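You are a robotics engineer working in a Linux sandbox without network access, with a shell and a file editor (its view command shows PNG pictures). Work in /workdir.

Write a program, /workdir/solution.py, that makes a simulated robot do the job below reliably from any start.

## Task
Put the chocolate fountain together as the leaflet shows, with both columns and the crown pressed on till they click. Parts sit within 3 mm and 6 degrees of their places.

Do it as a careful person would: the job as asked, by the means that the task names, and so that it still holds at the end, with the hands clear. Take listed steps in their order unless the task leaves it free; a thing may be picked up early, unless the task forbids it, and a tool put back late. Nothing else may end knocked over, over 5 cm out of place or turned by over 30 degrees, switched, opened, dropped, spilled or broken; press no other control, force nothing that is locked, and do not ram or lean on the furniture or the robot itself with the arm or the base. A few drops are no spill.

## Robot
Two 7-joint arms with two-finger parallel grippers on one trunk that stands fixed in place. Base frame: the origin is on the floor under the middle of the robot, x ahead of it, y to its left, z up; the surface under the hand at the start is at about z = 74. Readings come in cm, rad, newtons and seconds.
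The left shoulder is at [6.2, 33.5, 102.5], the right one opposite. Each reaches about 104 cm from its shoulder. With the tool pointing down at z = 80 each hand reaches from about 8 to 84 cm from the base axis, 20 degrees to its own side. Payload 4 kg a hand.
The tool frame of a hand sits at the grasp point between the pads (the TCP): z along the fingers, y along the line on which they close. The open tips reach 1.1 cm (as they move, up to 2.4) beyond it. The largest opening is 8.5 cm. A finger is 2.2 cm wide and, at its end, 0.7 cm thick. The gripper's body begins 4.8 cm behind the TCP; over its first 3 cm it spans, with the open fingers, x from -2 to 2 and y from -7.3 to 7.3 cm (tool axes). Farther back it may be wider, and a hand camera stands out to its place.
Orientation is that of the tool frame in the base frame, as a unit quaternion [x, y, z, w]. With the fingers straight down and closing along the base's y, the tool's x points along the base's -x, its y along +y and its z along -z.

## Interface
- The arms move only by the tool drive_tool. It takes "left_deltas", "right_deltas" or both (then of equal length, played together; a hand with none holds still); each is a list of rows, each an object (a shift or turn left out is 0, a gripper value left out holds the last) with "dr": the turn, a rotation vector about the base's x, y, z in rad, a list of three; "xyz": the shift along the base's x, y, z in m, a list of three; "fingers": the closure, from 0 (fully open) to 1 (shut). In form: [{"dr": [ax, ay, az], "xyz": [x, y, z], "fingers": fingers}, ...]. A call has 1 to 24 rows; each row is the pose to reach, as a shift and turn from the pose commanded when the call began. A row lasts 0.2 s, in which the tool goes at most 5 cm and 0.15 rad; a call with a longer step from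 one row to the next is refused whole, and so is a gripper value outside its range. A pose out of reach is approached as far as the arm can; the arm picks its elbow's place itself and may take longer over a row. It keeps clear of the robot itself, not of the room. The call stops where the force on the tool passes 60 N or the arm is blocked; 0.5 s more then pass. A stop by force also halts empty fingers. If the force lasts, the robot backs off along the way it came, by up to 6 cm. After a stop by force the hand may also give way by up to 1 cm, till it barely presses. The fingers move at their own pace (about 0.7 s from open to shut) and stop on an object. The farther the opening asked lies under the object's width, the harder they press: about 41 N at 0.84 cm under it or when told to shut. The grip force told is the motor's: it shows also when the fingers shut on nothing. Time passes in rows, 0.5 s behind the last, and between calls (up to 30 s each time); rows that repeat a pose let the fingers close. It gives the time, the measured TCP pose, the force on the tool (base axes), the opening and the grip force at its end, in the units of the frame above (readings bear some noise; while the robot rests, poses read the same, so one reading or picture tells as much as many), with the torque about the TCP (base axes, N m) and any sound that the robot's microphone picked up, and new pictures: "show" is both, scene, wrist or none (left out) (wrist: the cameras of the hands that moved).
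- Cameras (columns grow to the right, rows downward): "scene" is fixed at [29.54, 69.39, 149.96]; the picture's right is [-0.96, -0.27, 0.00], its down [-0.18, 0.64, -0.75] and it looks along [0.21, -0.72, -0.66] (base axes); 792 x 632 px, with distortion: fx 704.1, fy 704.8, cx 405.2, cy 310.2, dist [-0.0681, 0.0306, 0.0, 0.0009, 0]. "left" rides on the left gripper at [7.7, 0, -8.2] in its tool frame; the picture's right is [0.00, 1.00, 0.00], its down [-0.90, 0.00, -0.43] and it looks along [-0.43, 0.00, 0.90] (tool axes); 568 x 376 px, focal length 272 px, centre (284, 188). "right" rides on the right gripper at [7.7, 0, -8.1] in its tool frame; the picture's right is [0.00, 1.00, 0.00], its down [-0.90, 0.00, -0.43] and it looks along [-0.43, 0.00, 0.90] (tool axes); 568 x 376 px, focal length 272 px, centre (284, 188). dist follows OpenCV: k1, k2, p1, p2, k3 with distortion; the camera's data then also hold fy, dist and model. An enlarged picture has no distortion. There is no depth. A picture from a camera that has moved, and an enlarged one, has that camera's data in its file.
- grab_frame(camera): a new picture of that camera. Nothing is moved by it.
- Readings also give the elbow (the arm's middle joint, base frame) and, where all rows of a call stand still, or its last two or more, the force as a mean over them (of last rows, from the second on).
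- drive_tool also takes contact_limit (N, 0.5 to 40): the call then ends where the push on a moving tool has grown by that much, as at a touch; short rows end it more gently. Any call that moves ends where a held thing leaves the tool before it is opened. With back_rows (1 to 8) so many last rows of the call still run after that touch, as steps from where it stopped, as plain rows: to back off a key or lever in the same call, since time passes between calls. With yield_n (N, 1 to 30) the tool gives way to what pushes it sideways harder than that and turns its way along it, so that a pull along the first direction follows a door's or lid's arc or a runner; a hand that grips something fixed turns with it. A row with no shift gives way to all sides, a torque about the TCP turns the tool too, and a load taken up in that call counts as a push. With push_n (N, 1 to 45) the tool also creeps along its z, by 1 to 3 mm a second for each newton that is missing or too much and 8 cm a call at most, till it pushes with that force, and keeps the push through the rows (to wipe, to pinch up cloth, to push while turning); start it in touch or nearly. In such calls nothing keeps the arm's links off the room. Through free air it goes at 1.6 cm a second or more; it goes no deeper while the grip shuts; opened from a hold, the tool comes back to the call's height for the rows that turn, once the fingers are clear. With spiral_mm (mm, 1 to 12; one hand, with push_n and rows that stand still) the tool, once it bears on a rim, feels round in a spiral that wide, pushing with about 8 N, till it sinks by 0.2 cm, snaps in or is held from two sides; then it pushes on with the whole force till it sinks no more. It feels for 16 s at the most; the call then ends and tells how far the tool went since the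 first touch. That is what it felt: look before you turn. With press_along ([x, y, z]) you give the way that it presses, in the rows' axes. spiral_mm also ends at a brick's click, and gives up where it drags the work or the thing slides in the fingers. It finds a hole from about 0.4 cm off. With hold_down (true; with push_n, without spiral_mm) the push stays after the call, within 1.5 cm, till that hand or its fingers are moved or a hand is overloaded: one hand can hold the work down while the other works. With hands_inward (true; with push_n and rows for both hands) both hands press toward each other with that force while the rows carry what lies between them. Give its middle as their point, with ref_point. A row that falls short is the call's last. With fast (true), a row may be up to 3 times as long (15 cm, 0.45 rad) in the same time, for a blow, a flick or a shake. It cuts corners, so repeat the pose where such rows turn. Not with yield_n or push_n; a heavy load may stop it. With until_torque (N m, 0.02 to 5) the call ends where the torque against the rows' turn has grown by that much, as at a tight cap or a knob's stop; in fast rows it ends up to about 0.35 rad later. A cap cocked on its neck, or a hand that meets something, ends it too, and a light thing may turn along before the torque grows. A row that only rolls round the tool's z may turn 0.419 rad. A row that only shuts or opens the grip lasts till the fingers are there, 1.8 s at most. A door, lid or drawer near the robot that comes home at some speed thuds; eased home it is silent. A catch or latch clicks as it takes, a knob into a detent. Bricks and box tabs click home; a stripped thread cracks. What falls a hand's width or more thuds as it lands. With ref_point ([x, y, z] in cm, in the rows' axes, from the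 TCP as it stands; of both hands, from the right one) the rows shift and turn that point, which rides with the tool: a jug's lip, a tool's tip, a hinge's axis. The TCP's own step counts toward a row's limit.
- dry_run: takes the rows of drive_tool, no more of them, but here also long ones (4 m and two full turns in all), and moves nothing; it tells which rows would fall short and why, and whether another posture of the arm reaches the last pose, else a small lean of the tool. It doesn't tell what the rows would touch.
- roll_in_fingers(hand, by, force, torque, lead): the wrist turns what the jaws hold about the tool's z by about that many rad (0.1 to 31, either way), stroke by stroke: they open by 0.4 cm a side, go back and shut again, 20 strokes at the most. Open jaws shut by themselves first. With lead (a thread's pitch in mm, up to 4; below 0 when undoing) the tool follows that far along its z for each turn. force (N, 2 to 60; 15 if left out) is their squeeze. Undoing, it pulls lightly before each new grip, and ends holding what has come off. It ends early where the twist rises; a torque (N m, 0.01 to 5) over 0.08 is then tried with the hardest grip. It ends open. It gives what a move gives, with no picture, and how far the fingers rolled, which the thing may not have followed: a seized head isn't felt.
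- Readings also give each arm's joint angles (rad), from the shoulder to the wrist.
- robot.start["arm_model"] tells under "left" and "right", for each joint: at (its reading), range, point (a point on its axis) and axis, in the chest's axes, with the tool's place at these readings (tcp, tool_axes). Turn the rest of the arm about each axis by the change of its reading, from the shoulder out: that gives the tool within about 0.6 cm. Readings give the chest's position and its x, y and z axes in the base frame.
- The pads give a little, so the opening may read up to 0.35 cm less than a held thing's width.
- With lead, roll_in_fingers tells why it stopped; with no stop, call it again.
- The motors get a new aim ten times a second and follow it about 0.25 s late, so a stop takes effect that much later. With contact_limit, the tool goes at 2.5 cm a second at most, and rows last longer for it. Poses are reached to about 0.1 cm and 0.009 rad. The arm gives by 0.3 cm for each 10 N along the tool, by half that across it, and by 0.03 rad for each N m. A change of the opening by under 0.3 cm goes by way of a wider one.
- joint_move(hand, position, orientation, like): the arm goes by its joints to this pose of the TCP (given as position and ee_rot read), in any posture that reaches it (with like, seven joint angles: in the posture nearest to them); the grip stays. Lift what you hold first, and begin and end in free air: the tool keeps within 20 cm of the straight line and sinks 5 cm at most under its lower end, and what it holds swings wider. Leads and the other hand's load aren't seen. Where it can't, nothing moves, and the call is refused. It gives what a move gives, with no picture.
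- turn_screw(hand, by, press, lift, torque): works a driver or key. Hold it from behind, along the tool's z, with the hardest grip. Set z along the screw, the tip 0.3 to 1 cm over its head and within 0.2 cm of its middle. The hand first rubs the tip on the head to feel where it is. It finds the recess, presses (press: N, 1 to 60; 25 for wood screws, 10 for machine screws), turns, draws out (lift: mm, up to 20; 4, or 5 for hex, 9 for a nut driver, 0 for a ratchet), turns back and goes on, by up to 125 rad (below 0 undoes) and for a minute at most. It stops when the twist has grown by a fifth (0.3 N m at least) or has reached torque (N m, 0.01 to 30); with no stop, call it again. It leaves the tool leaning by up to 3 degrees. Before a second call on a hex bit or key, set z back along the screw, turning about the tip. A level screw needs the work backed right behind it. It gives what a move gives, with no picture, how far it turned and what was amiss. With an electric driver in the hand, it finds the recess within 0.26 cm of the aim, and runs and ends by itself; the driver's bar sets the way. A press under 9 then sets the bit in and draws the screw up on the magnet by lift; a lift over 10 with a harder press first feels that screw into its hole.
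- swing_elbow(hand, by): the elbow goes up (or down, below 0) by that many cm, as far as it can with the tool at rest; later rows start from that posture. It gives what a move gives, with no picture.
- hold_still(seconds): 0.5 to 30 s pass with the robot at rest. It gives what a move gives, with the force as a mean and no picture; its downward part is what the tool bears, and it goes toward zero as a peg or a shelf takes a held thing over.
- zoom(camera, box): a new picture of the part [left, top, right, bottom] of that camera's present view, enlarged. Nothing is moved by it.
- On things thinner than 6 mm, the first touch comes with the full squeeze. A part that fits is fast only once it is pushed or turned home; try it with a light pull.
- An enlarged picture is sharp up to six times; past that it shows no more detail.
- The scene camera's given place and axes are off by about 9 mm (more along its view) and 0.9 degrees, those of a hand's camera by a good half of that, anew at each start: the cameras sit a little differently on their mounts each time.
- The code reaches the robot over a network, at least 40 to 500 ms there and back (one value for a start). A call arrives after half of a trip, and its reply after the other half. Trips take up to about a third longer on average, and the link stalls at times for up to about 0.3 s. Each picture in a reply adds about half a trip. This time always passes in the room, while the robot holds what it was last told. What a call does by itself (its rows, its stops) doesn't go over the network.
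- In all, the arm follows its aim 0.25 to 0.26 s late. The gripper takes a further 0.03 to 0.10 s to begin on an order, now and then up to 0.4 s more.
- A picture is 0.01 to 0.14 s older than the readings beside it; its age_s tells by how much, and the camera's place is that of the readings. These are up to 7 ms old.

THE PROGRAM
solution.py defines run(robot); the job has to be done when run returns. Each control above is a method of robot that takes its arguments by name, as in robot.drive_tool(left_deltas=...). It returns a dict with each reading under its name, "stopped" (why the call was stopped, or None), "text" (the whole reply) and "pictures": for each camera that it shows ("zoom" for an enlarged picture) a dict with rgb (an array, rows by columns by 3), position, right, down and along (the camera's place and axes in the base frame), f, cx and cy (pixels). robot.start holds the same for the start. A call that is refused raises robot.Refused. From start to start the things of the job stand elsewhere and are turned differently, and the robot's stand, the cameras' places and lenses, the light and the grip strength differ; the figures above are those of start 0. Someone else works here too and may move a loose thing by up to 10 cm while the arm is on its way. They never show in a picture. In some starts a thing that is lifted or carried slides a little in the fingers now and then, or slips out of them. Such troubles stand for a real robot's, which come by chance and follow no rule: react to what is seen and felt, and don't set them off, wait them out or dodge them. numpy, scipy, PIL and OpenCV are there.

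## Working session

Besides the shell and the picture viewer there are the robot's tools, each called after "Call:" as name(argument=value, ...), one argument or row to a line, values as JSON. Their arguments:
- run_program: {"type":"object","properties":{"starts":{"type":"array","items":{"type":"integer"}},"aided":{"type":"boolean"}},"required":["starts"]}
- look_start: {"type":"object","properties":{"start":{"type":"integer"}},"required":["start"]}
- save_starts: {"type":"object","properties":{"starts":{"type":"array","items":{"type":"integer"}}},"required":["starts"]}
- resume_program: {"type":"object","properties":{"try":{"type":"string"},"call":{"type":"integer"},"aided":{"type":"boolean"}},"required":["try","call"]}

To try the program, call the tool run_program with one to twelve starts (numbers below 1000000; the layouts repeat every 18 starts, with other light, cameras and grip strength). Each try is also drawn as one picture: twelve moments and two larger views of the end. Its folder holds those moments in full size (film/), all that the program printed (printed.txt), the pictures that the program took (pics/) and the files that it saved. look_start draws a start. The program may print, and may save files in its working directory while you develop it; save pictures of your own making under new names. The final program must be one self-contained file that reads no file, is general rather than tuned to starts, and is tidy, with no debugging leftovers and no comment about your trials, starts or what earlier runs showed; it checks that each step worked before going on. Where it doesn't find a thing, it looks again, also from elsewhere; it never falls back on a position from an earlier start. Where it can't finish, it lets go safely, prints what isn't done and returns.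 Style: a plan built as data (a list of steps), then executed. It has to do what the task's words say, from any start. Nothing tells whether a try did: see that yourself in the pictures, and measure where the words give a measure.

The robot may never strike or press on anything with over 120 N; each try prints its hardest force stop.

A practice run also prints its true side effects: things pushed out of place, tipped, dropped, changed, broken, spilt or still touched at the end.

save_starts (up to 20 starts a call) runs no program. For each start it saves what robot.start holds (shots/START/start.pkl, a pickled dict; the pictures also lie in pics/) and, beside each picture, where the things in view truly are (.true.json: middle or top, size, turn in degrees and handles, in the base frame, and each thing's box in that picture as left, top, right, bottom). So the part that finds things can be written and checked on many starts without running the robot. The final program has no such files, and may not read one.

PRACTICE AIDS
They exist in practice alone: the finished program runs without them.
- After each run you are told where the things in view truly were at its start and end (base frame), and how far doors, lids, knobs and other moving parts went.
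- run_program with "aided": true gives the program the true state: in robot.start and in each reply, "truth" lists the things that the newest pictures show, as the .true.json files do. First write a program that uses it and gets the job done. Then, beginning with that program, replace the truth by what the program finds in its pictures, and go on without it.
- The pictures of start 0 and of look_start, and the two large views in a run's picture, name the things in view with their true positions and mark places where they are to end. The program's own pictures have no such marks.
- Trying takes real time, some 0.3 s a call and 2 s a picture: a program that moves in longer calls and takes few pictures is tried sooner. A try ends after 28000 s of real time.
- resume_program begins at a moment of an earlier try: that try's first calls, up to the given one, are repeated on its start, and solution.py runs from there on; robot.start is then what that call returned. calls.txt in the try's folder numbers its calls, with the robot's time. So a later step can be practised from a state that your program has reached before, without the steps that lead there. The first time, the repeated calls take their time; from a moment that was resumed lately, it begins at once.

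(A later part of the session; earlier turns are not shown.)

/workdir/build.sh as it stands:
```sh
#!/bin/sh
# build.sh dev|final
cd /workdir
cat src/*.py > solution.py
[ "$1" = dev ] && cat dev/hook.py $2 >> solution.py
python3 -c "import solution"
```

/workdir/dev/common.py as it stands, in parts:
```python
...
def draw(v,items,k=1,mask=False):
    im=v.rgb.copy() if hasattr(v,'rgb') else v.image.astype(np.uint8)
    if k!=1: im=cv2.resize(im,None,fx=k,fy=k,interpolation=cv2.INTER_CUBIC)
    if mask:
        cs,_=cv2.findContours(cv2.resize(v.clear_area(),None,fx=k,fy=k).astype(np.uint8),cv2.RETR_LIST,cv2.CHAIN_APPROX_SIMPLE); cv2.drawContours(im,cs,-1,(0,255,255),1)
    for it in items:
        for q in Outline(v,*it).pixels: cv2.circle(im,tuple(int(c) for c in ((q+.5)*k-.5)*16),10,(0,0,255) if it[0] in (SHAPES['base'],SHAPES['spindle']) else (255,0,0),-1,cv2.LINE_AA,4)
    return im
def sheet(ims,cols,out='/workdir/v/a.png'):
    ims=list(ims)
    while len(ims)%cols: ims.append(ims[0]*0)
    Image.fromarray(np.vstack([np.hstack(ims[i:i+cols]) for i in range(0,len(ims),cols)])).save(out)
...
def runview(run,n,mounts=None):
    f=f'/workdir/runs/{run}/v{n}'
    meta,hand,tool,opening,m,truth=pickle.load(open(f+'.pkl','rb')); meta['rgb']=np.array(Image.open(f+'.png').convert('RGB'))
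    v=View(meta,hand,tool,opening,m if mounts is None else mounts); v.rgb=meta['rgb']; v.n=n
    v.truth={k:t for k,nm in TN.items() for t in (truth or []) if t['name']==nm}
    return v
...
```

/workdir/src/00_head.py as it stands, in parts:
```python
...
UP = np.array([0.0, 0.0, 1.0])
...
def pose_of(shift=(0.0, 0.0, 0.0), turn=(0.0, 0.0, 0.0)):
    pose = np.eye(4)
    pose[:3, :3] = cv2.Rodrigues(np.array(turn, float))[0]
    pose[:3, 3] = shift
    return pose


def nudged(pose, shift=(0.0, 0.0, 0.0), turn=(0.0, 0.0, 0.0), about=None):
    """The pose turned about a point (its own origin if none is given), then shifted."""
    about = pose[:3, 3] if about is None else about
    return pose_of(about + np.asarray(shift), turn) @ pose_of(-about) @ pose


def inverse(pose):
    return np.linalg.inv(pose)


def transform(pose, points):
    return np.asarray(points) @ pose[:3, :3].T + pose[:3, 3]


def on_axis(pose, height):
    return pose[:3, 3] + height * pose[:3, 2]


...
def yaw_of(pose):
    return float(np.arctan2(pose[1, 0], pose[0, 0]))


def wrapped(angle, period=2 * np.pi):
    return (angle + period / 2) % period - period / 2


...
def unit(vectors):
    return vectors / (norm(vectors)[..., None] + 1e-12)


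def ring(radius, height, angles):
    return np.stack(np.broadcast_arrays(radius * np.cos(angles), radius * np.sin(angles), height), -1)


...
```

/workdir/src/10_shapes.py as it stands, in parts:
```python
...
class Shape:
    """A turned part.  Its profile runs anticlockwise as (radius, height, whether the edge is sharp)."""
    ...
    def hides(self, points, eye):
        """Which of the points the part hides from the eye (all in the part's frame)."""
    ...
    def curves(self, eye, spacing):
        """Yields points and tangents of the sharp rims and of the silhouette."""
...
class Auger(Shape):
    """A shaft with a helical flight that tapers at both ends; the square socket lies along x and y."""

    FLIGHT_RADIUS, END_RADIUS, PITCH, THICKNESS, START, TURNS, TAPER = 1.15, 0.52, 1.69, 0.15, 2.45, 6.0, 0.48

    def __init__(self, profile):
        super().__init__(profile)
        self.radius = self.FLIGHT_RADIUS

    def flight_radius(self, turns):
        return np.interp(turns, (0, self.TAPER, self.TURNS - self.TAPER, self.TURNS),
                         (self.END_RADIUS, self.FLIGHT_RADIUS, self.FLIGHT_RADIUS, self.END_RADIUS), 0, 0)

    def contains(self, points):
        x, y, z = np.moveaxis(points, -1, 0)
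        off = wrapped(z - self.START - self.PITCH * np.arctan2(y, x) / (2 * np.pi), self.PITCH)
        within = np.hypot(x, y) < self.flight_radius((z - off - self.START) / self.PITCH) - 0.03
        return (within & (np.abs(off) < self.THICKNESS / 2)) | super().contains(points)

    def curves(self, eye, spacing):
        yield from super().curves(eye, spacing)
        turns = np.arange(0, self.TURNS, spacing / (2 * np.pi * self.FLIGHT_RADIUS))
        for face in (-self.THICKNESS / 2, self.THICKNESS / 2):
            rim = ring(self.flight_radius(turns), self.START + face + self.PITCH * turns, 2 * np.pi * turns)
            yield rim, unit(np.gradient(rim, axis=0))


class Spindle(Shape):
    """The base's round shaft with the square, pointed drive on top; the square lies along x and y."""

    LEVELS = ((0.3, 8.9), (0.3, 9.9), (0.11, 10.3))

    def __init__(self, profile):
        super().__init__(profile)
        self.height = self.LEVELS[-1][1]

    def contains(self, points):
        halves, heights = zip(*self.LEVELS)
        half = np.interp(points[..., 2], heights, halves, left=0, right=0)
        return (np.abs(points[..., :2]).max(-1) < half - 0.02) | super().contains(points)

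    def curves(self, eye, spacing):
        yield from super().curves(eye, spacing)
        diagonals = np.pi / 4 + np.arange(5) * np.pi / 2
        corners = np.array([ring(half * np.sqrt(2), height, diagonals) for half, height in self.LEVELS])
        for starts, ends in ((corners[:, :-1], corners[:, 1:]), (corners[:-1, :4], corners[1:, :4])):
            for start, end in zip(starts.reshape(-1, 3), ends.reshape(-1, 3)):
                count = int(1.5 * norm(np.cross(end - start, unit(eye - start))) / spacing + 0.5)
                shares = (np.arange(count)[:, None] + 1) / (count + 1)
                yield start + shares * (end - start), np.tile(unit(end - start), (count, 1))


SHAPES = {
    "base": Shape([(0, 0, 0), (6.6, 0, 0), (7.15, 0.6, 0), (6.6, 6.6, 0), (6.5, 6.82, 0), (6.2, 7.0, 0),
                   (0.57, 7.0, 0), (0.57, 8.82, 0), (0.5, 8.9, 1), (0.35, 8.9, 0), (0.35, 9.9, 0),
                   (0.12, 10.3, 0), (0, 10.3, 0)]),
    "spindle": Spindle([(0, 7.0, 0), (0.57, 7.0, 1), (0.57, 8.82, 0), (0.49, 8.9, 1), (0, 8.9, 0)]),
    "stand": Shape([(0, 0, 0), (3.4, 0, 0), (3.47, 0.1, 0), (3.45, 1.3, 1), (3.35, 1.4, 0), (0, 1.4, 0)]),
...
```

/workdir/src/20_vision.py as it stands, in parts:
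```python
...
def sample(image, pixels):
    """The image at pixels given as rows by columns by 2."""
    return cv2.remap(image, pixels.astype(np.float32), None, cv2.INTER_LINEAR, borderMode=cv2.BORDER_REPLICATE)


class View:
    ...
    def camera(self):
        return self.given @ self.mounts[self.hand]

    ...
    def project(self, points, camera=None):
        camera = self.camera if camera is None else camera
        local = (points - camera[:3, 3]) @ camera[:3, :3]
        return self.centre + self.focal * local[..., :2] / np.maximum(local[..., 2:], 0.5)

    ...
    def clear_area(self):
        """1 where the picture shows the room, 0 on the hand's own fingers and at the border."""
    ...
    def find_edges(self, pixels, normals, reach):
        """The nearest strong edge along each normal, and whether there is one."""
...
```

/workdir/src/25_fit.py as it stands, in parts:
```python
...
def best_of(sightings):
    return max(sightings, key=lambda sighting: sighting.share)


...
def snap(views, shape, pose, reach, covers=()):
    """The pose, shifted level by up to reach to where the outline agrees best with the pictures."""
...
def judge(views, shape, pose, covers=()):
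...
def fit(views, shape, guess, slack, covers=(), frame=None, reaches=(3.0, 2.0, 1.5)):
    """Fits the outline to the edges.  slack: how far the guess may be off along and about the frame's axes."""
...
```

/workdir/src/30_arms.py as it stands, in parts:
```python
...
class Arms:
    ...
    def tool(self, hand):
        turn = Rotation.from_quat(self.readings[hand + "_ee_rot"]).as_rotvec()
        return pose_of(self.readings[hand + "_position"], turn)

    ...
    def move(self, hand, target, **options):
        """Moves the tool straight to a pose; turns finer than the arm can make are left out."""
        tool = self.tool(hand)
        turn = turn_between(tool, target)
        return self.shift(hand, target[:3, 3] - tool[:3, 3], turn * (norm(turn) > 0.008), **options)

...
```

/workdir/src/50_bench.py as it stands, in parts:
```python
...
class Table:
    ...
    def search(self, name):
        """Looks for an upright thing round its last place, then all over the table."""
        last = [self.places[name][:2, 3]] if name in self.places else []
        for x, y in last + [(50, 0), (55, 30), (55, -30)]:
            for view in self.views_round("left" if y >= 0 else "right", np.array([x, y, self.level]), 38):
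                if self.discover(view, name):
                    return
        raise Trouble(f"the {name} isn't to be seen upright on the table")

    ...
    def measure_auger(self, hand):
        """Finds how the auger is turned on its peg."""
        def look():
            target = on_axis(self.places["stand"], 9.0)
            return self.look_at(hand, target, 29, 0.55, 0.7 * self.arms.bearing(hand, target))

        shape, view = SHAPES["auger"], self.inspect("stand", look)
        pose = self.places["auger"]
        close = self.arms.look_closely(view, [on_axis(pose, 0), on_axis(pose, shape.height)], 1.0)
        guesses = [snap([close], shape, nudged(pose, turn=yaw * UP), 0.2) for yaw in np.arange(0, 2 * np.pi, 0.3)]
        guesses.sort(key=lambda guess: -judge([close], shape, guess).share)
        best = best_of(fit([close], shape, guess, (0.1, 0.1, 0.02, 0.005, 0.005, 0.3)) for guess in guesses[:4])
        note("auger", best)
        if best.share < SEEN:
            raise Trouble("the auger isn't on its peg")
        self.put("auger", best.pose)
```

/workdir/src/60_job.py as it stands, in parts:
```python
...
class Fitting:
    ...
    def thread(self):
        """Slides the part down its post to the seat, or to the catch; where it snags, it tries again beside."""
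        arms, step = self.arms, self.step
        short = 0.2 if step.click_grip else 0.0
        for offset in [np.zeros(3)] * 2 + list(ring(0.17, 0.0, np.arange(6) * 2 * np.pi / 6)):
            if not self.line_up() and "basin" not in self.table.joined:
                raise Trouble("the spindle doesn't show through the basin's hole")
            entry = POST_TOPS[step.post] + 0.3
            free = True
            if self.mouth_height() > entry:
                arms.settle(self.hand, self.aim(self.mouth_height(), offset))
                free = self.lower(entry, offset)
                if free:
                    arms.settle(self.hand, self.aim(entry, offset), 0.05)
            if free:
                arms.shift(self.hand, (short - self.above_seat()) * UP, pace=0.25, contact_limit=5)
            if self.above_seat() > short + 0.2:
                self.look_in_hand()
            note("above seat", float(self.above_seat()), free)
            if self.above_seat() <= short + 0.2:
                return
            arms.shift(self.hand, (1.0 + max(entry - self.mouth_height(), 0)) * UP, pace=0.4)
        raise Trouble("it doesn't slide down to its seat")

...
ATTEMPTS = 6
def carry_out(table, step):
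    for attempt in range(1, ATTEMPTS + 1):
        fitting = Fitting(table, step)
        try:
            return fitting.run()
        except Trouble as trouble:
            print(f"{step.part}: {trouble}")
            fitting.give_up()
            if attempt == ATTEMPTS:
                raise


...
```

View /workdir/v/a.png

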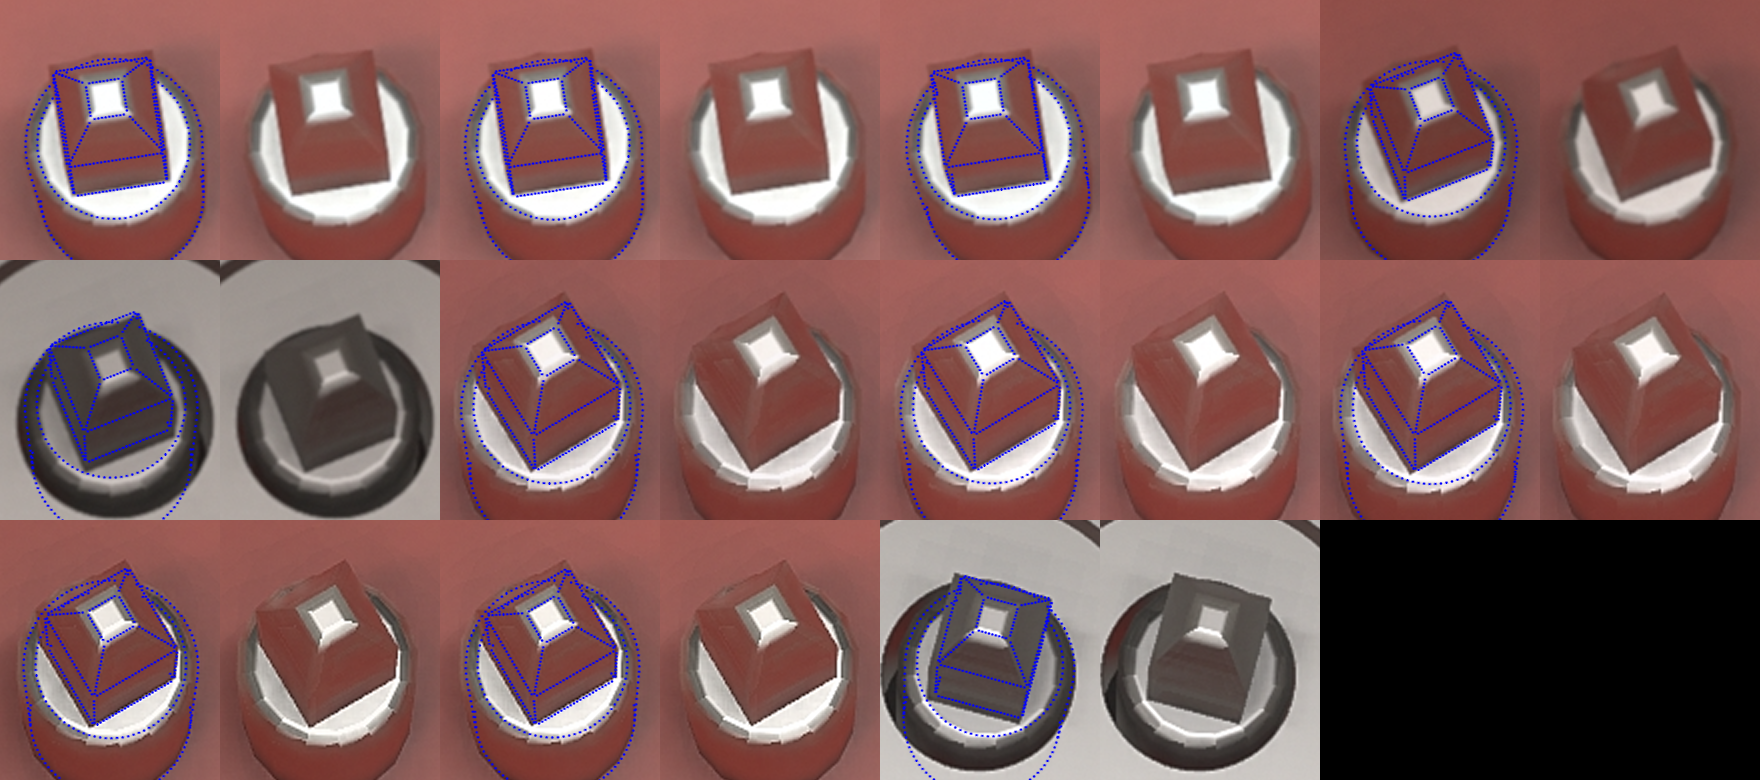

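```bash
cd /workdir && cat > dev/t6.py <<'E'
exec(open('/workdir/dev/common.py').read())
import re
D=[]
for run in sorted(os.listdir('runs')):
    if not run.startswith('022'): continue
    L=open(f'runs/{run}/log.txt').read()
    for m in list(re.finditer(r'zoom v(\d+)\n *spindle <\[([^\]]*)\]y([-\d.]+)t',L))[:5]:
        v=runview(run,int(m[1])); p=np.array(m[2].split(),float); y=float(m[3])
        cov=[(SHAPES['basin'],pose_of(p+7*UP))] if v.truth.get('basin',{'centre':[0,0,0]})['centre'][2]>80 else []
        D.append((v,p,v.truth['base']['yaw'],cov))
def mk(h,top,r,ri):
    Spindle.LEVELS=((h,8.9),(h,9.9),(top,10.3))
    return Spindle([(0, 7.0, 0), (r, 7.0, 1), (r, 8.82, 0), (ri, 8.9, 1), (0, 8.9, 0)])
def ev(*a,show=False):
    sh=mk(*a); S=[fit([v],sh,snap([v],sh,pose_of(p,np.radians(y)*UP),0.1,c),(0.1,0.1,0.02,0,0,0.2),c) for v,p,y,c in D]
    e=np.array([np.degrees(wrapped(yaw_of(s.pose)-np.radians(d[2]),np.pi/2)) for s,d in zip(S,D)])
    print(a, round(np.mean([s.share for s in S]),3), e.round(1))
    if show:
        ims=[]
        for s,(v,p,y,c) in zip(S,D):
            im=draw(v,[(sh,s.pose,c)],2); c=(v.project(p+9.3*UP)*2).astype(int); ims.append(im[c[1]-130:c[1]+130,c[0]-110:c[0]+110])
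        sheet(ims,7)
for h in (0.3,0.315,0.325,0.335,0.35): ev(h,0.11,0.57,0.49)
for t in (0.1,0.125,0.15,0.165): ev(0.325,t,0.57,0.49)
for r,ri in ((0.55,0.47),(0.55,0.49),(0.55,0.5),(0.59,0.49)): ev(0.325,0.11,r,ri)
ev(0.325,0.11,0.55,0.49,show=True)
E
python3 dev/t6.py
```

```text
(0.3, 0.11, 0.57, 0.49) 0.559 [ 0.4 -1.1  0.4  2.4  3.2  3.4  1.5  2.3  1.2  2.  -0.2 -0.6 -3.   0.4]
(0.315, 0.11, 0.57, 0.49) 0.608 [ 1.2 -0.6  0.2  0.9  0.4  0.9  0.9  1.4  1.   1.1  1.2  0.5  0.3 -0.4]
(0.325, 0.11, 0.57, 0.49) 0.643 [ 0.4  0.2  0.4  0.4 -0.6  0.   0.2  0.4  0.1  0.5  0.6 -0.7 -1.9  0.2]
(0.335, 0.11, 0.57, 0.49) 0.599 [ 1.1 -0.1  0.3 -0.  -2.5  0.3 -0.1 -0.2 -0.1  0.2 -0.9 -0.5 -1.8  0.8]
(0.35, 0.11, 0.57, 0.49) 0.58 [-1.3 -1.4  0.2  1.7 -2.3  2.4 -0.5  0.8  0.3  0.5 -0.5  0.2 -0.7  0.7]
(0.325, 0.1, 0.57, 0.49) 0.652 [ 0.3  0.2  0.4  0.4 -0.4 -0.   0.3  0.5  0.   0.5  0.5 -0.1 -0.1  0.2]
(0.325, 0.125, 0.57, 0.49) 0.671 [ 0.4  0.1  0.4  0.4 -0.3 -0.1  0.1  0.5 -0.   0.5  0.5 -0.1 -1.9  0.2]
(0.325, 0.15, 0.57, 0.49) 0.712 [ 0.4  0.1  0.4  0.3 -0.9 -0.6  0.3  0.5  0.1  0.4  0.4  0.1  0.1  0.2]
(0.325, 0.165, 0.57, 0.49) 0.664 [ 0.6  0.2  0.5  0.4 -0.5 -0.6  0.1  0.4  0.   0.3  0.6  0.3  0.1  0.3]
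(0.325, 0.11, 0.55, 0.47) 0.645 [ 0.3  0.2  0.4  0.3 -1.1 -0.   0.2  0.5  0.   0.5  0.5 -0.1 -0.1  0.2]
(0.325, 0.11, 0.55, 0.49) 0.642 [ 0.2  0.2  0.4  0.4 -1.1  0.   0.2  0.5  0.3  0.5  0.6 -0.  -0.1  0.2]
(0.325, 0.11, 0.55, 0.5) 0.621 [ 0.3  0.2  0.4  0.5 -1.3  0.   0.1  0.4  0.2  0.5  0.6 -0.2 -0.1  0.2]
(0.325, 0.11, 0.59, 0.49) 0.687 [ 0.3  0.1  0.4  0.3 -0.9 -0.   0.2  0.5  0.2  0.5  0.6  0.  -0.1  0.2]
(0.325, 0.11, 0.55, 0.49) 0.642 [ 0.2  0.2  0.4  0.4 -1.1  0.   0.2  0.5  0.3  0.5  0.6 -0.  -0.1  0.2]
```

View /workdir/v/a.png

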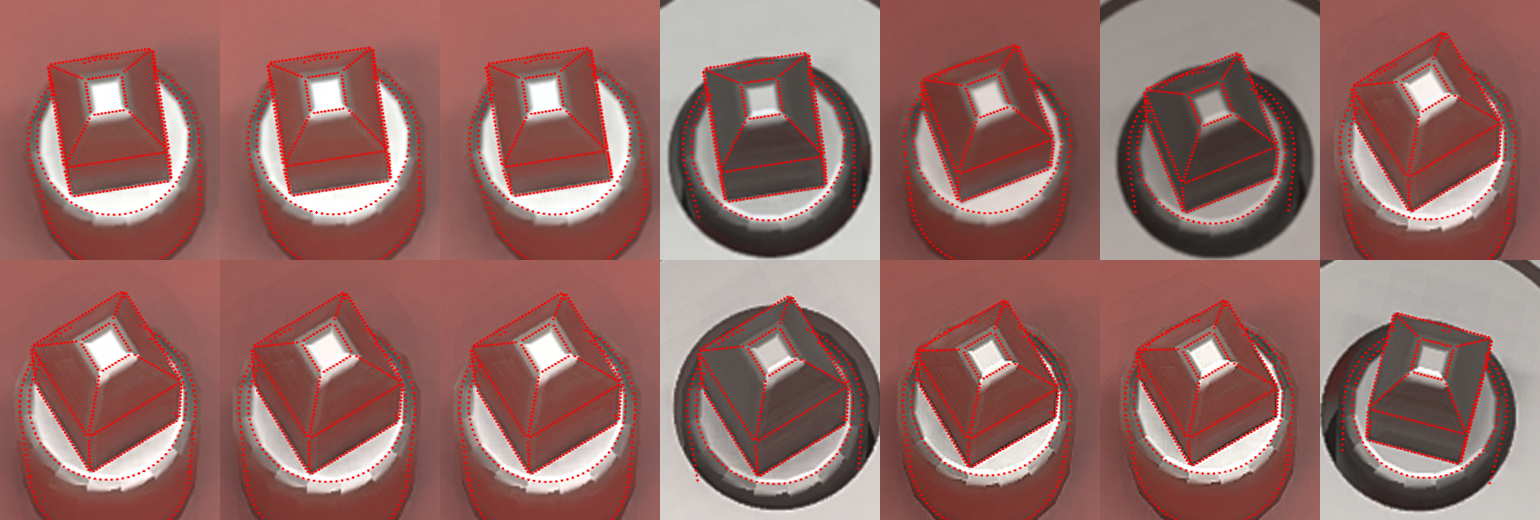

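```bash
cd /workdir && python3 - <<'E'
import re
s=open('src/10_shapes.py').read()
s=s.replace("LEVELS = ((0.3, 8.9), (0.3, 9.9), (0.11, 10.3))","LEVELS = ((0.325, 8.9), (0.325, 9.9), (0.15, 10.3))")
s=s.replace("Spindle([(0, 7.0, 0), (0.57, 7.0, 1), (0.57, 8.82, 0), (0.49, 8.9, 1), (0, 8.9, 0)])","Spindle([(0, 7.0, 0), (0.595, 7.0, 1), (0.595, 8.8, 0), (0.49, 8.9, 1), (0, 8.9, 0)])")
s=s.replace("""        for face in (-self.THICKNESS / 2, self.THICKNESS / 2):
            rim = ring(self.flight_radius(turns), self.START + face + self.PITCH * turns, 2 * np.pi * turns)
            yield rim, unit(np.gradient(rim, axis=0))
""","""        rim = ring(self.flight_radius(turns), self.START + self.PITCH * turns, 2 * np.pi * turns)
        yield rim, unit(np.gradient(rim, axis=0))
""")
s=s.replace("1.15, 0.52, 1.69, 0.15, 2.45, 6.0, 0.48","1.15, 0.52, 1.69, 0.15, 2.45, 6.0, 0.48")
open('src/10_shapes.py','w').write(s)
E
cat > dev/t5.py <<'E'
exec(open('/workdir/dev/common.py').read())
import re
D=[]
for run in sorted(os.listdir('runs')):
    if not run.startswith('022'): continue
    L=open(f'runs/{run}/log.txt').read()
    L=L[L.index('> run auger'):]
    for m in list(re.finditer(r'zoom v(\d+)\n *(?:auger|in hand) <\[([^\]]*)\]y([-\d.]+)t',L))[:3]:
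        v=runview(run,int(m[1])); p=np.array(m[2].split(),float); y=float(m[3])
        D.append([v,p,v.truth['auger']['yaw']]); print(run,m[1],y,D[-1][2])
sh=SHAPES['auger']
names='FLIGHT_RADIUS END_RADIUS PITCH START TURNS TAPER'.split()
x0=np.array([getattr(sh,n) for n in names]+[0.0])
P0=[pose_of(p,np.radians(y)*UP) for v,p,y in D]
x=np.r_[x0,np.zeros(5*len(D))]
def rim(x,t):
    R,E,Pi,S,T,Ta,ph=x[:7]
    return ring(np.interp(t,(0,Ta,T-Ta,T),(E,R,R,E)),S+Pi*t,2*np.pi*t+ph)
def pose(x,i):
    q=x[7+5*i:12+5*i]; return nudged(P0[i],q[:3],[*q[3:],0],about=on_axis(P0[i],7))
for it,reach in enumerate((6,4,3,2,2)):
    for n,val in zip(names,x): setattr(Auger,n,val)
    M=[]
    for i,(v,p,y) in enumerate(D):
        P=pose(x,i); t=np.arange(0.02,x[4]-0.02,0.01); pts=rim(x,t)
        eye=transform(inverse(P),v.camera[:3,3]); px=v.project(transform(P,pts)); al=v.project(transform(P,rim(x,t+0.001)))-px
        ok=~sh.hides(pts,eye)&(sample(v.clear_area(),px[None])[0]>0.99)
        nr=unit(al[:,::-1]*[1,-1]); f,g=v.find_edges(px,nr,reach); ok&=g
        pp,tt=map(np.concatenate,zip(*Shape.curves(sh,eye,0.06))); px2=v.project(transform(P,pp)); al=v.project(transform(P,pp+0.01*tt))-px2
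        ok2=~sh.hides(pp,eye)&(sample(v.clear_area(),px2[None])[0]>0.99); n2=unit(al[:,::-1]*[1,-1]); f2,g2=v.find_edges(px2,n2,reach); ok2&=g2
        M.append((t[ok],np.r_[f[ok],f2[ok2]],np.r_[nr[ok],n2[ok2]],pp[ok2]))
    def res(x):
        return np.concatenate([((D[i][0].project(transform(pose(x,i),np.r_[rim(x,t),pp]))-f)*n).sum(1) for i,(t,f,n,pp) in enumerate(M)]+[x[7:]/np.tile([.1,.1,.02,.005,.005],len(D)),[x[6]*1e4]])
    x=least_squares(res,x,loss='cauchy',f_scale=0.3*reach).x
    print(x[:7], np.median(np.abs(res(x))))
print(x[7:].reshape(-1,5))
for n,val in zip(names,x): setattr(Auger,n,val)
ims=[]
for i,(v,p,y) in enumerate(D):
    out=[]
    for d in (-20,-10,0,10,20):
        s=fit([v],sh,nudged(pose(x,i),turn=np.radians(d)*UP),(0.1,0.1,0.05,0.005,0.005,0.3)); out.append(f'{np.degrees(wrapped(yaw_of(s.pose)-np.radians(y))):.1f}/{s.share:.2f}')
    print(out)
    ims.append(draw(v,[(sh,pose(x,i))],2)[:,568-150:568+150])
sheet(ims,6)
E
python3 dev/t5.py
```

```text
022_start4 33 -97.5 -95.0
022_start4 37 -97.5 -96.0
022_start4 39 -106.2 -104.0
022_start6 26 -96.6 -97.0
022_start6 30 -96.6 -97.0
022_start6 32 -87.5 -72.0
022_start7 41 -105.1 -91.0
022_start7 45 -105.1 -90.0
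022_start7 47 -174.0 -159.0
022_start8 31 -94.8 -95.0
022_start8 35 -94.8 -95.0
022_start8 37 -85.9 -86.0
[1.147 0.488 1.705 2.409 6.004 0.437 0.   ] 0.35263351307550794
[1.145 0.492 1.707 2.411 6.002 0.433 0.   ] 0.3224908247113796
[ 1.144  0.49   1.708  2.414  6.003  0.432 -0.   ] 0.3033732283751164
[1.143 0.488 1.709 2.419 6.004 0.432 0.   ] 0.28282122130983933
[ 1.142  0.489  1.709  2.42   6.004  0.431 -0.   ] 0.27451979681788724
[[ 0.004  0.006  0.006 -0.001  0.   ]
 [ 0.047 -0.013  0.143 -0.     0.004]
 [ 0.04  -0.044  0.219  0.003  0.002]
 [-0.02   0.005  0.046  0.    -0.002]
 [ 0.066 -0.001  0.244 -0.     0.005]
 [ 0.058 -0.005  0.239  0.001  0.002]
 [ 0.005  0.003  0.005 -0.002 -0.   ]
 [ 0.045 -0.012  0.118  0.003  0.006]
 [ 0.012 -0.005  0.135 -0.     0.001]
 [-0.006  0.002  0.051  0.    -0.   ]
 [ 0.031  0.031  0.149 -0.004  0.003]
 [ 0.025 -0.002  0.118  0.002  0.002]]
['-11.2/0.85', '-1.0/0.94', '-0.9/0.93', '-0.8/0.93', '12.6/0.82']
['-0.8/0.83', '0.6/0.84', '0.7/0.85', '14.6/0.80', '15.3/0.81']
['1.3/0.78', '1.3/0.79', '1.8/0.77', '1.8/0.77', '22.2/0.77']
['-9.2/0.85', '-0.3/0.92', '-0.2/0.92', '-0.2/0.92', '14.4/0.82']
['-3.8/0.86', '4.7/0.84', '4.8/0.84', '5.0/0.83', '22.1/0.81']
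['-0.4/0.81', '-0.3/0.81', '0.1/0.81', '13.8/0.78', '12.4/0.78']
['-11.3/0.85', '-0.4/0.89', '-0.1/0.89', '0.1/0.89', '16.6/0.81']
['-13.4/0.84', '2.2/0.88', '2.3/0.88', '2.5/0.88', '12.7/0.86']
['0.2/0.85', '1.6/0.86', '1.6/0.86', '1.7/0.86', '19.2/0.83']
['-8.1/0.88', '-0.5/0.94', '-0.4/0.94', '-0.4/0.94', '13.8/0.86']
['-9.8/0.87', '2.7/0.91', '2.3/0.91', '3.8/0.90', '15.9/0.83']
['-12.0/0.80', '-3.0/0.80', '-1.7/0.86', '1.7/0.84', '20.3/0.79']
```

View /workdir/v/a.png

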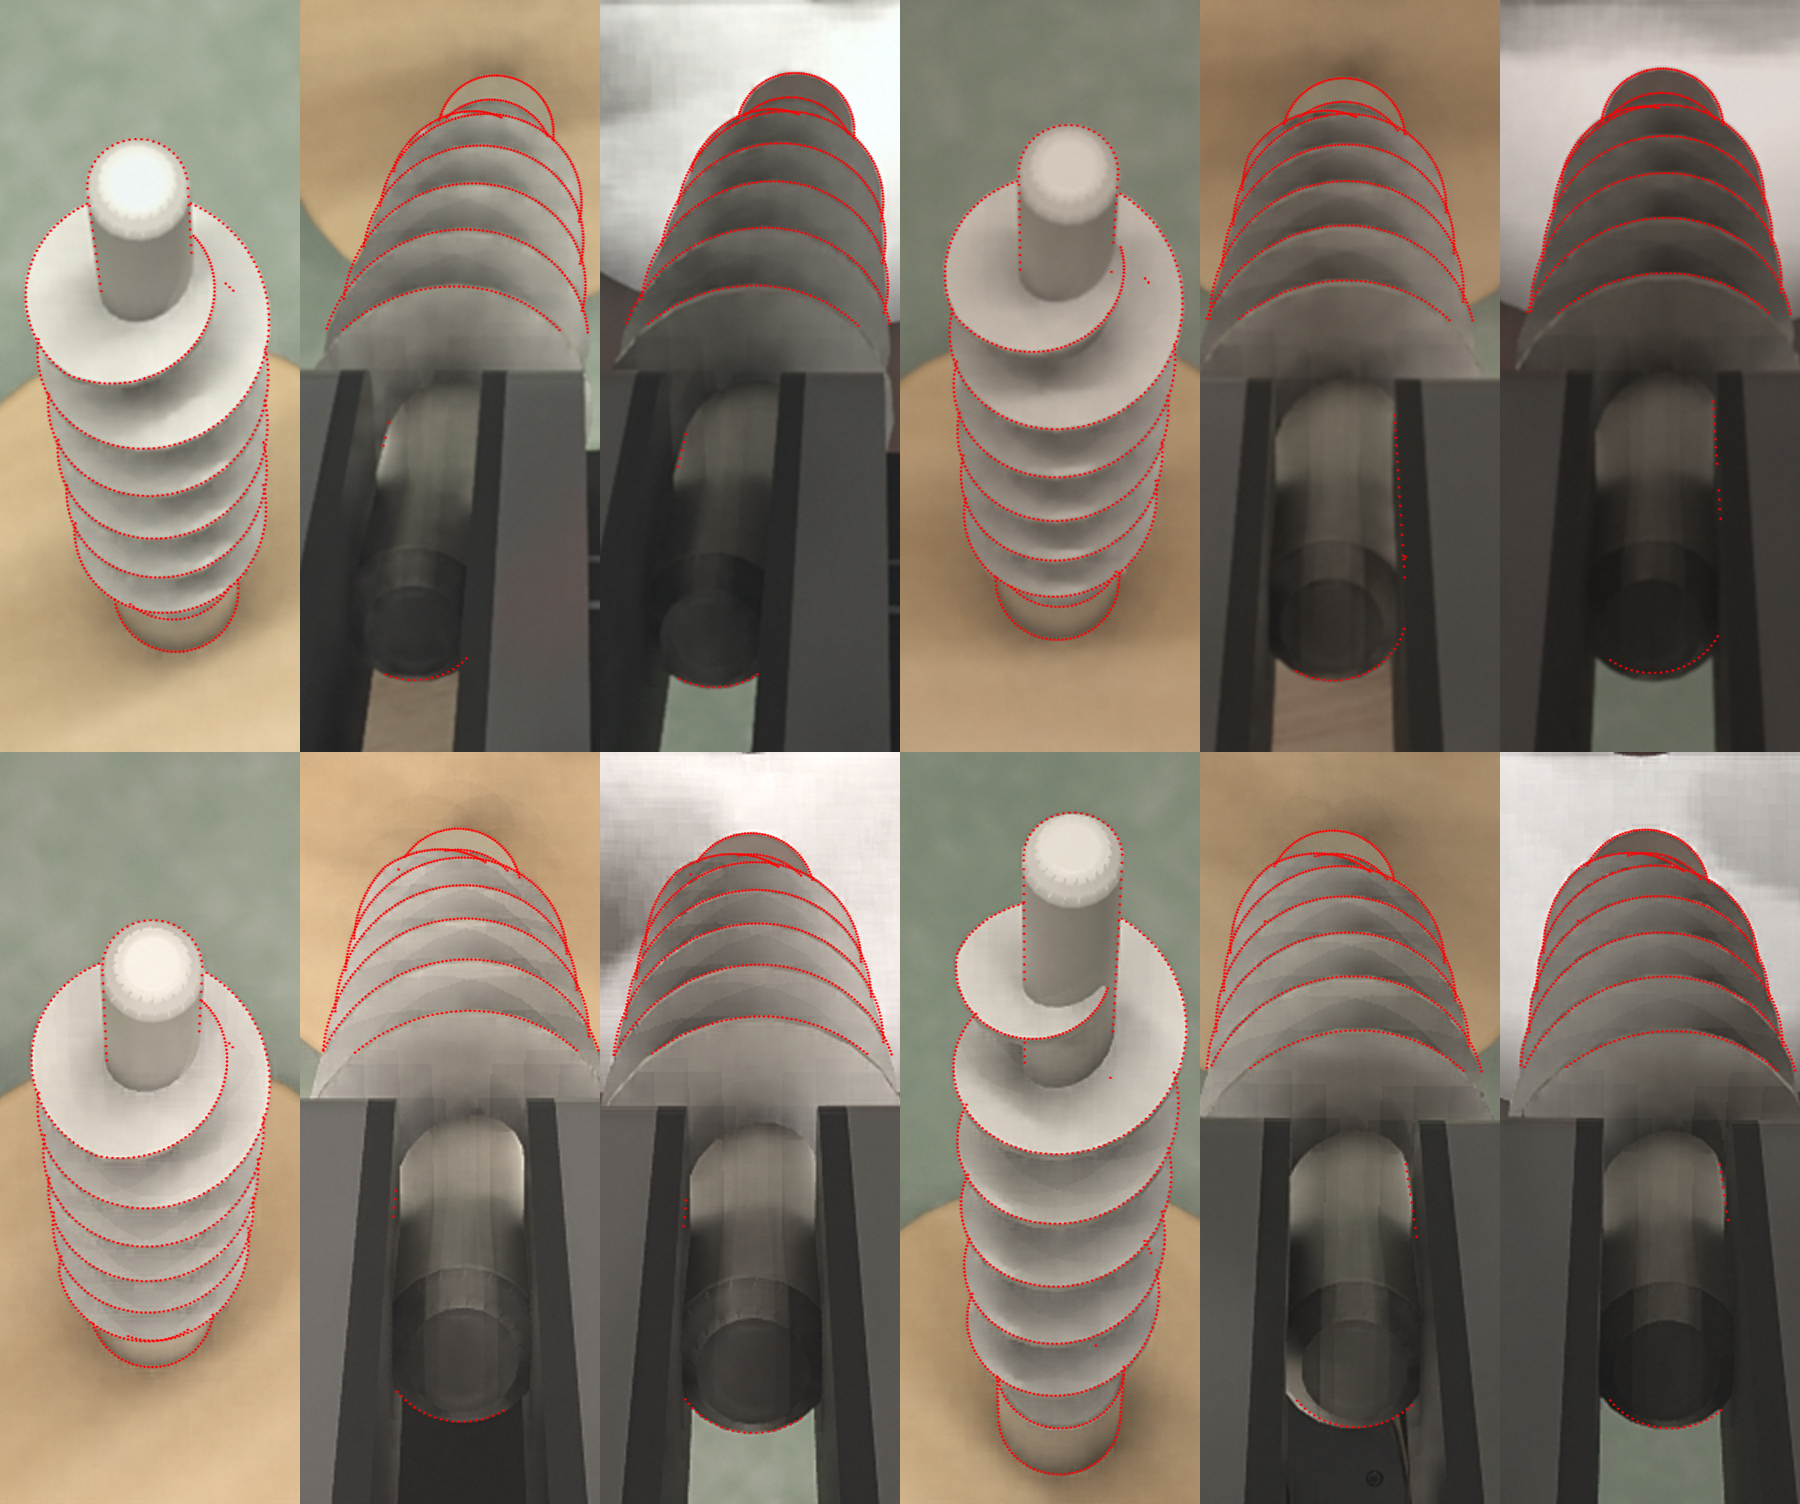

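```bash
cd /workdir && grep -h "in hand" runs/022_start6/log.txt | sed -E 's/.*> moved/moved/' | awk '{$1=$1};1' | head -8; python3 - <<'E'
s=open('src/10_shapes.py').read()
s=s.replace("1.15, 0.52, 1.69, 0.15, 2.45, 6.0, 0.48","1.145, 0.49, 1.705, 0.15, 2.46, 6.0, 0.428")
open('src/10_shapes.py','w').write(s)
E
cat > dev/t5.py <<'E'
exec(open('/workdir/dev/common.py').read())
import re,time
sh=SHAPES['auger']
for run in sorted(os.listdir('runs')):
    if not run>='022': continue
    L=open(f'runs/{run}/log.txt').read()
    for m in list(re.finditer(r'zoom v(\d+)\n *(?:auger) <\[([^\]]*)\]y([-\d.]+)t',L))[:1]:
        v=runview(run,int(m[1])); p=np.array(m[2].split(),float); y=v.truth['auger']['yaw']; out=[]
        for ph in (0,0.1,0.2):
            t=time.time()
            pose=pose_of(p+[0.05,-0.05,0],ph*UP)
            guesses = [snap([v], sh, nudged(pose, turn=yaw * UP), 0.2) for yaw in np.arange(0, 2 * np.pi, 0.3)]
            guesses.sort(key=lambda guess: -judge([v], sh, guess).share)
            s = best_of(fit([v], sh, guess, (0.1, 0.1, 0.05, 0.005, 0.005, 0.3),reaches=(6,3,2,1.5)) for guess in guesses[:4])
            out.append(f'{np.degrees(wrapped(yaw_of(s.pose)-np.radians(y))):.1f}/{s.share:.2f}/{s.pose[2,3]:.2f}')
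        print(run,out,round(time.time()-t,1))
E
python3 dev/t5.py
```

```text
moved [ 0.04 -0.1 0.02] [0.05 0.1 0.03]
moved [-0.02 0.01 0.07] [-0.14 0.07 -0.09]
moved [-0.07 -0.14 0.07] [-0.17 0.04 -0.02]
moved [-0.06 0.05 0.18] [0.08 0.19 0.08]
moved [-0. -0.02 -0.03] [ 0.12 -0.01 0.06]
moved [-0.02 0.04 0. ] [ 0.06 -0.06 0.04]
moved [ 0. 0.02 -0.17] [0.04 0.42 0.03]
moved [-0.04 -0.01 0.13] [ 0.08 -0.29 0.05]
022_start4 ['0.0/0.93/75.36', '-0.0/0.93/75.37', '-0.0/0.93/75.36'] 0.6
022_start6 ['0.9/0.93/75.41', '1.1/0.93/75.41', '1.0/0.92/75.41'] 0.5
022_start7 ['0.7/0.90/75.33', '0.5/0.89/75.36', '0.5/0.89/75.33'] 0.6
022_start8 ['0.5/0.94/75.42', '0.5/0.94/75.42', '0.5/0.94/75.42'] 0.7
```

```bash
cd /workdir && awk '/> run auger/{f=1} /> run lower/{f=0} f' runs/022_start6/log.txt | sed -n '32,80p' | cut -c1-190; python3 - <<'E'
exec(open('/workdir/dev/common.py').read())
for n in range(28,37):
    v=runview('022_start6',n); t=v.truth.get('auger'); print(n,t and (t['centre'],t['yaw'],t['tilt']), v.tool[:3,3], round(np.degrees(yaw_of(v.tool)),1))
E
```

```text
    < hover v27
    #72 drive l [ 0.1   0.15 -6.93] {contact_limit:6} -> [48.71 30.77 91.09]y-10.8t165.6 F [-0.3 -0.1 -0.1] w 3.470 g 0
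    #73 drive l [-0.25 -0.09 -0.22]  -> [48.46 30.58 90.81]y-10.8t165.6 F [ 0.7  0.1 -0.9] w 3.470 g 0
    #74 drive l [-0.05  0.06  0.01]  -> [48.43 30.6  90.84]y-10.8t165.6 F [ 0.5 -0.7  0.7] w 3.470 g 0
    #75 grab v28
    between <[48.77 30.61 75.4 ]y-96.6t0.0 246/430=0.56> [-0.    0.03 -0.  ]
  > pick_up
    #76 drive l []  -> [48.43 30.68 90.85]y-10.8t165.6 F [0.6 0.5 0.4] w 0.890 g 39
    #77 drive l [0.  0.  2.5]  -> [48.45 30.65 93.2 ]y-10.8t165.6 F [ 1.   0.4 -0.6] w 0.890 g 38 q [ 0.6   0.29  0.72  2.02 -0.41  0.69  0.56]
    #78 grab v29
    #79 zoom v30
    in hand <[48.77 30.69 77.67]y-96.6t0.1 950/1162=0.81> moved [-0.07 -0.14  0.07] [-0.17  0.04 -0.02]
  > carry
    #80 drive l [0.   0.   9.85]  -> [ 48.35  30.56 103.13]y-10.8t165.6 F [ 0.9 -0.7 -0.7] w 0.890 g 39 q [ 0.7   0.14  0.78  1.82 -0.19  0.98  0.34]
    #81 drive l [ 11.85 -18.3   -0.08]  -> [ 60.14  12.4  103.01]y-1.6t165.9 F [-0.1  0.7 -0.6] w 0.890 g 38 q [ 0.84  0.56  0.76  1.3  -0.36  1.18 -0.08]
    #82 grab v31
    #83 zoom v32
    in hand <[60.4  12.47 87.29]y-87.5t0.0 891/1156=0.77> moved [-0.06  0.05  0.18] [0.08 0.19 0.08]
    confirm base <[63.07 12.25 74.02]y92.6t0.0 394/455=0.85>
    #84 zoom v33
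    post <[63.07 12.25 74.02]y92.6t0.0 175/306=0.56>
    #85 drive l [ 2.67 -0.22  0.  ]  -> [ 62.91  12.13 103.02]y-1.7t165.6 F [-0.1  0.  -0.6] w 0.890 g 39
    #86 drive l [-0.16  0.08 -1.49] {contact_limit:4} -> [ 62.64  12.14 101.52]y-1.7t165.6 F [-0.6 -0.1 -0.9] w 0.890 g 38
  > thread
    > line_up
      #87 grab v34
      #88 zoom v35
      in hand <[62.95 12.24 85.83]y-87.7t0.2 921/1178=0.78> moved [-0.   -0.02 -0.03] [ 0.12 -0.01  0.06]
      post <[63.11 12.26 74.02]y92.6t0.0 48/71=0.61>
    < line_up True
    #89 drive l [0.13 0.02 0.  ]  -> [ 62.88  12.28 101.55]y-1.7t165.6 F [-0.2  0.7  0. ] w 0.890 g 40
    #90 drive l [-0.06 -0.09 -0.02]  -> [ 62.8   12.13 101.54]y-1.7t165.6 F [-0.5 -0.2  0.3] w 0.890 g 39
    #91 drive l [ 0.    0.03 -1.23] {contact_limit:4} -> [ 62.8   12.23 100.36]y-1.8t165.6 F [0.2 0.5 0. ] w 0.890 g 39
    #92 drive l [-0.   -0.08 -0.04]  -> [ 62.82  12.12 100.27]y-1.7t165.6 F [-1.1 -0.4  0. ] w 0.890 g 39
    #93 drive l [-0.   -0.   -1.66] {contact_limit:5} -> [62.79 12.08 98.65]y-1.7t165.6 F [-0.9  0.2 -0.4] w 0.890 g 39
    above seat 0.043 True
  > let_go
    #94 drive l []  -> [62.79 12.08 98.64]y-1.7t165.6 F [ 1.   0.3 -0.2] w 3.540 g 0
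    #95 drive l [0.   0.   4.91]  -> [ 62.73  12.2  103.54]y-1.7t165.6 F [ 0.4  0.3 -0.3] w 3.540 g 0
  > check
    #96 grab v36
    after <[63.03 12.27 82.85]y-87.5t0.4 168/288=0.57> [-0.09  0.01 -0.07]
    confirm base <[63.07 12.24 74.03]y92.6t0.0 395/420=0.92>
joints 0 0 0
28 ([48.8, 30.5, 82.7], -97.0, 0) [48.43 30.6  90.84] -10.8
29 ([48.8, 30.6, 85.1], -97.0, 0) [48.45 30.65 93.2 ] -10.8
30 ([48.8, 30.6, 85.1], -97.0, 0) [48.45 30.65 93.2 ] -10.8
31 ([60.5, 12.4, 94.9], -72.0, 0) [ 60.14  12.4  103.01] -1.6
32 ([60.5, 12.4, 94.9], -72.0, 0) [ 60.14  12.4  103.01] -1.6
33 ([60.5, 12.4, 94.9], -72.0, 0) [ 60.14  12.4  103.01] -1.6
34 ([63.0, 12.2, 93.4], -72.0, 0) [ 62.64  12.14 101.52] -1.7
35 ([63.0, 12.2, 93.4], -72.0, 0) [ 62.64  12.14 101.52] -1.7
36 ([63.1, 12.2, 90.2], -74.0, 0) [ 62.73  12.2  103.54] -1.7
```

```bash
cd /workdir && python3 - <<'E'
s=open('src/50_bench.py').read()
s=s.replace("best = best_of(fit([close], shape, guess, (0.1, 0.1, 0.02, 0.005, 0.005, 0.3)) for guess in guesses[:4])","best = best_of(fit([close], shape, guess, (0.1, 0.1, 0.05, 0.005, 0.005, 0.3), reaches=(6, 3, 2, 1.5)) for guess in guesses[:4])")
s=s.replace("for x, y in last + [(50, 0), (55, 30), (55, -30)]:","for x, y in last or [(50, 0), (55, 30), (55, -30)]:")
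open('src/50_bench.py','w').write(s)
s=open('src/60_job.py').read()
s=s.replace("if attempt == ATTEMPTS:","if attempt == ATTEMPTS or 'upright on' in str(trouble) or 'its peg' in str(trouble):")
s=s.replace("""        for offset in [np.zeros(3)] * 2 + list(ring(0.17, 0.0, np.arange(6) * 2 * np.pi / 6)):
""","""        twists = [0.0, 0.27, -0.54, 0.81, -1.08] if step.keyed else [0.0, 0.0]
        for offset, twist in [(np.zeros(3), t) for t in twists] + [(o, 0.27 * step.keyed) for o in ring(0.17, 0.0, np.arange(6) * 2 * np.pi / 6)]:
            if twist:
                arms.move(self.hand, nudged(arms.tool(self.hand), turn=twist * UP, about=self.pose()[:3, 3]))
""")
open('src/60_job.py','w').write(s)
E
./build.sh dev
```

```text
(no output)
```

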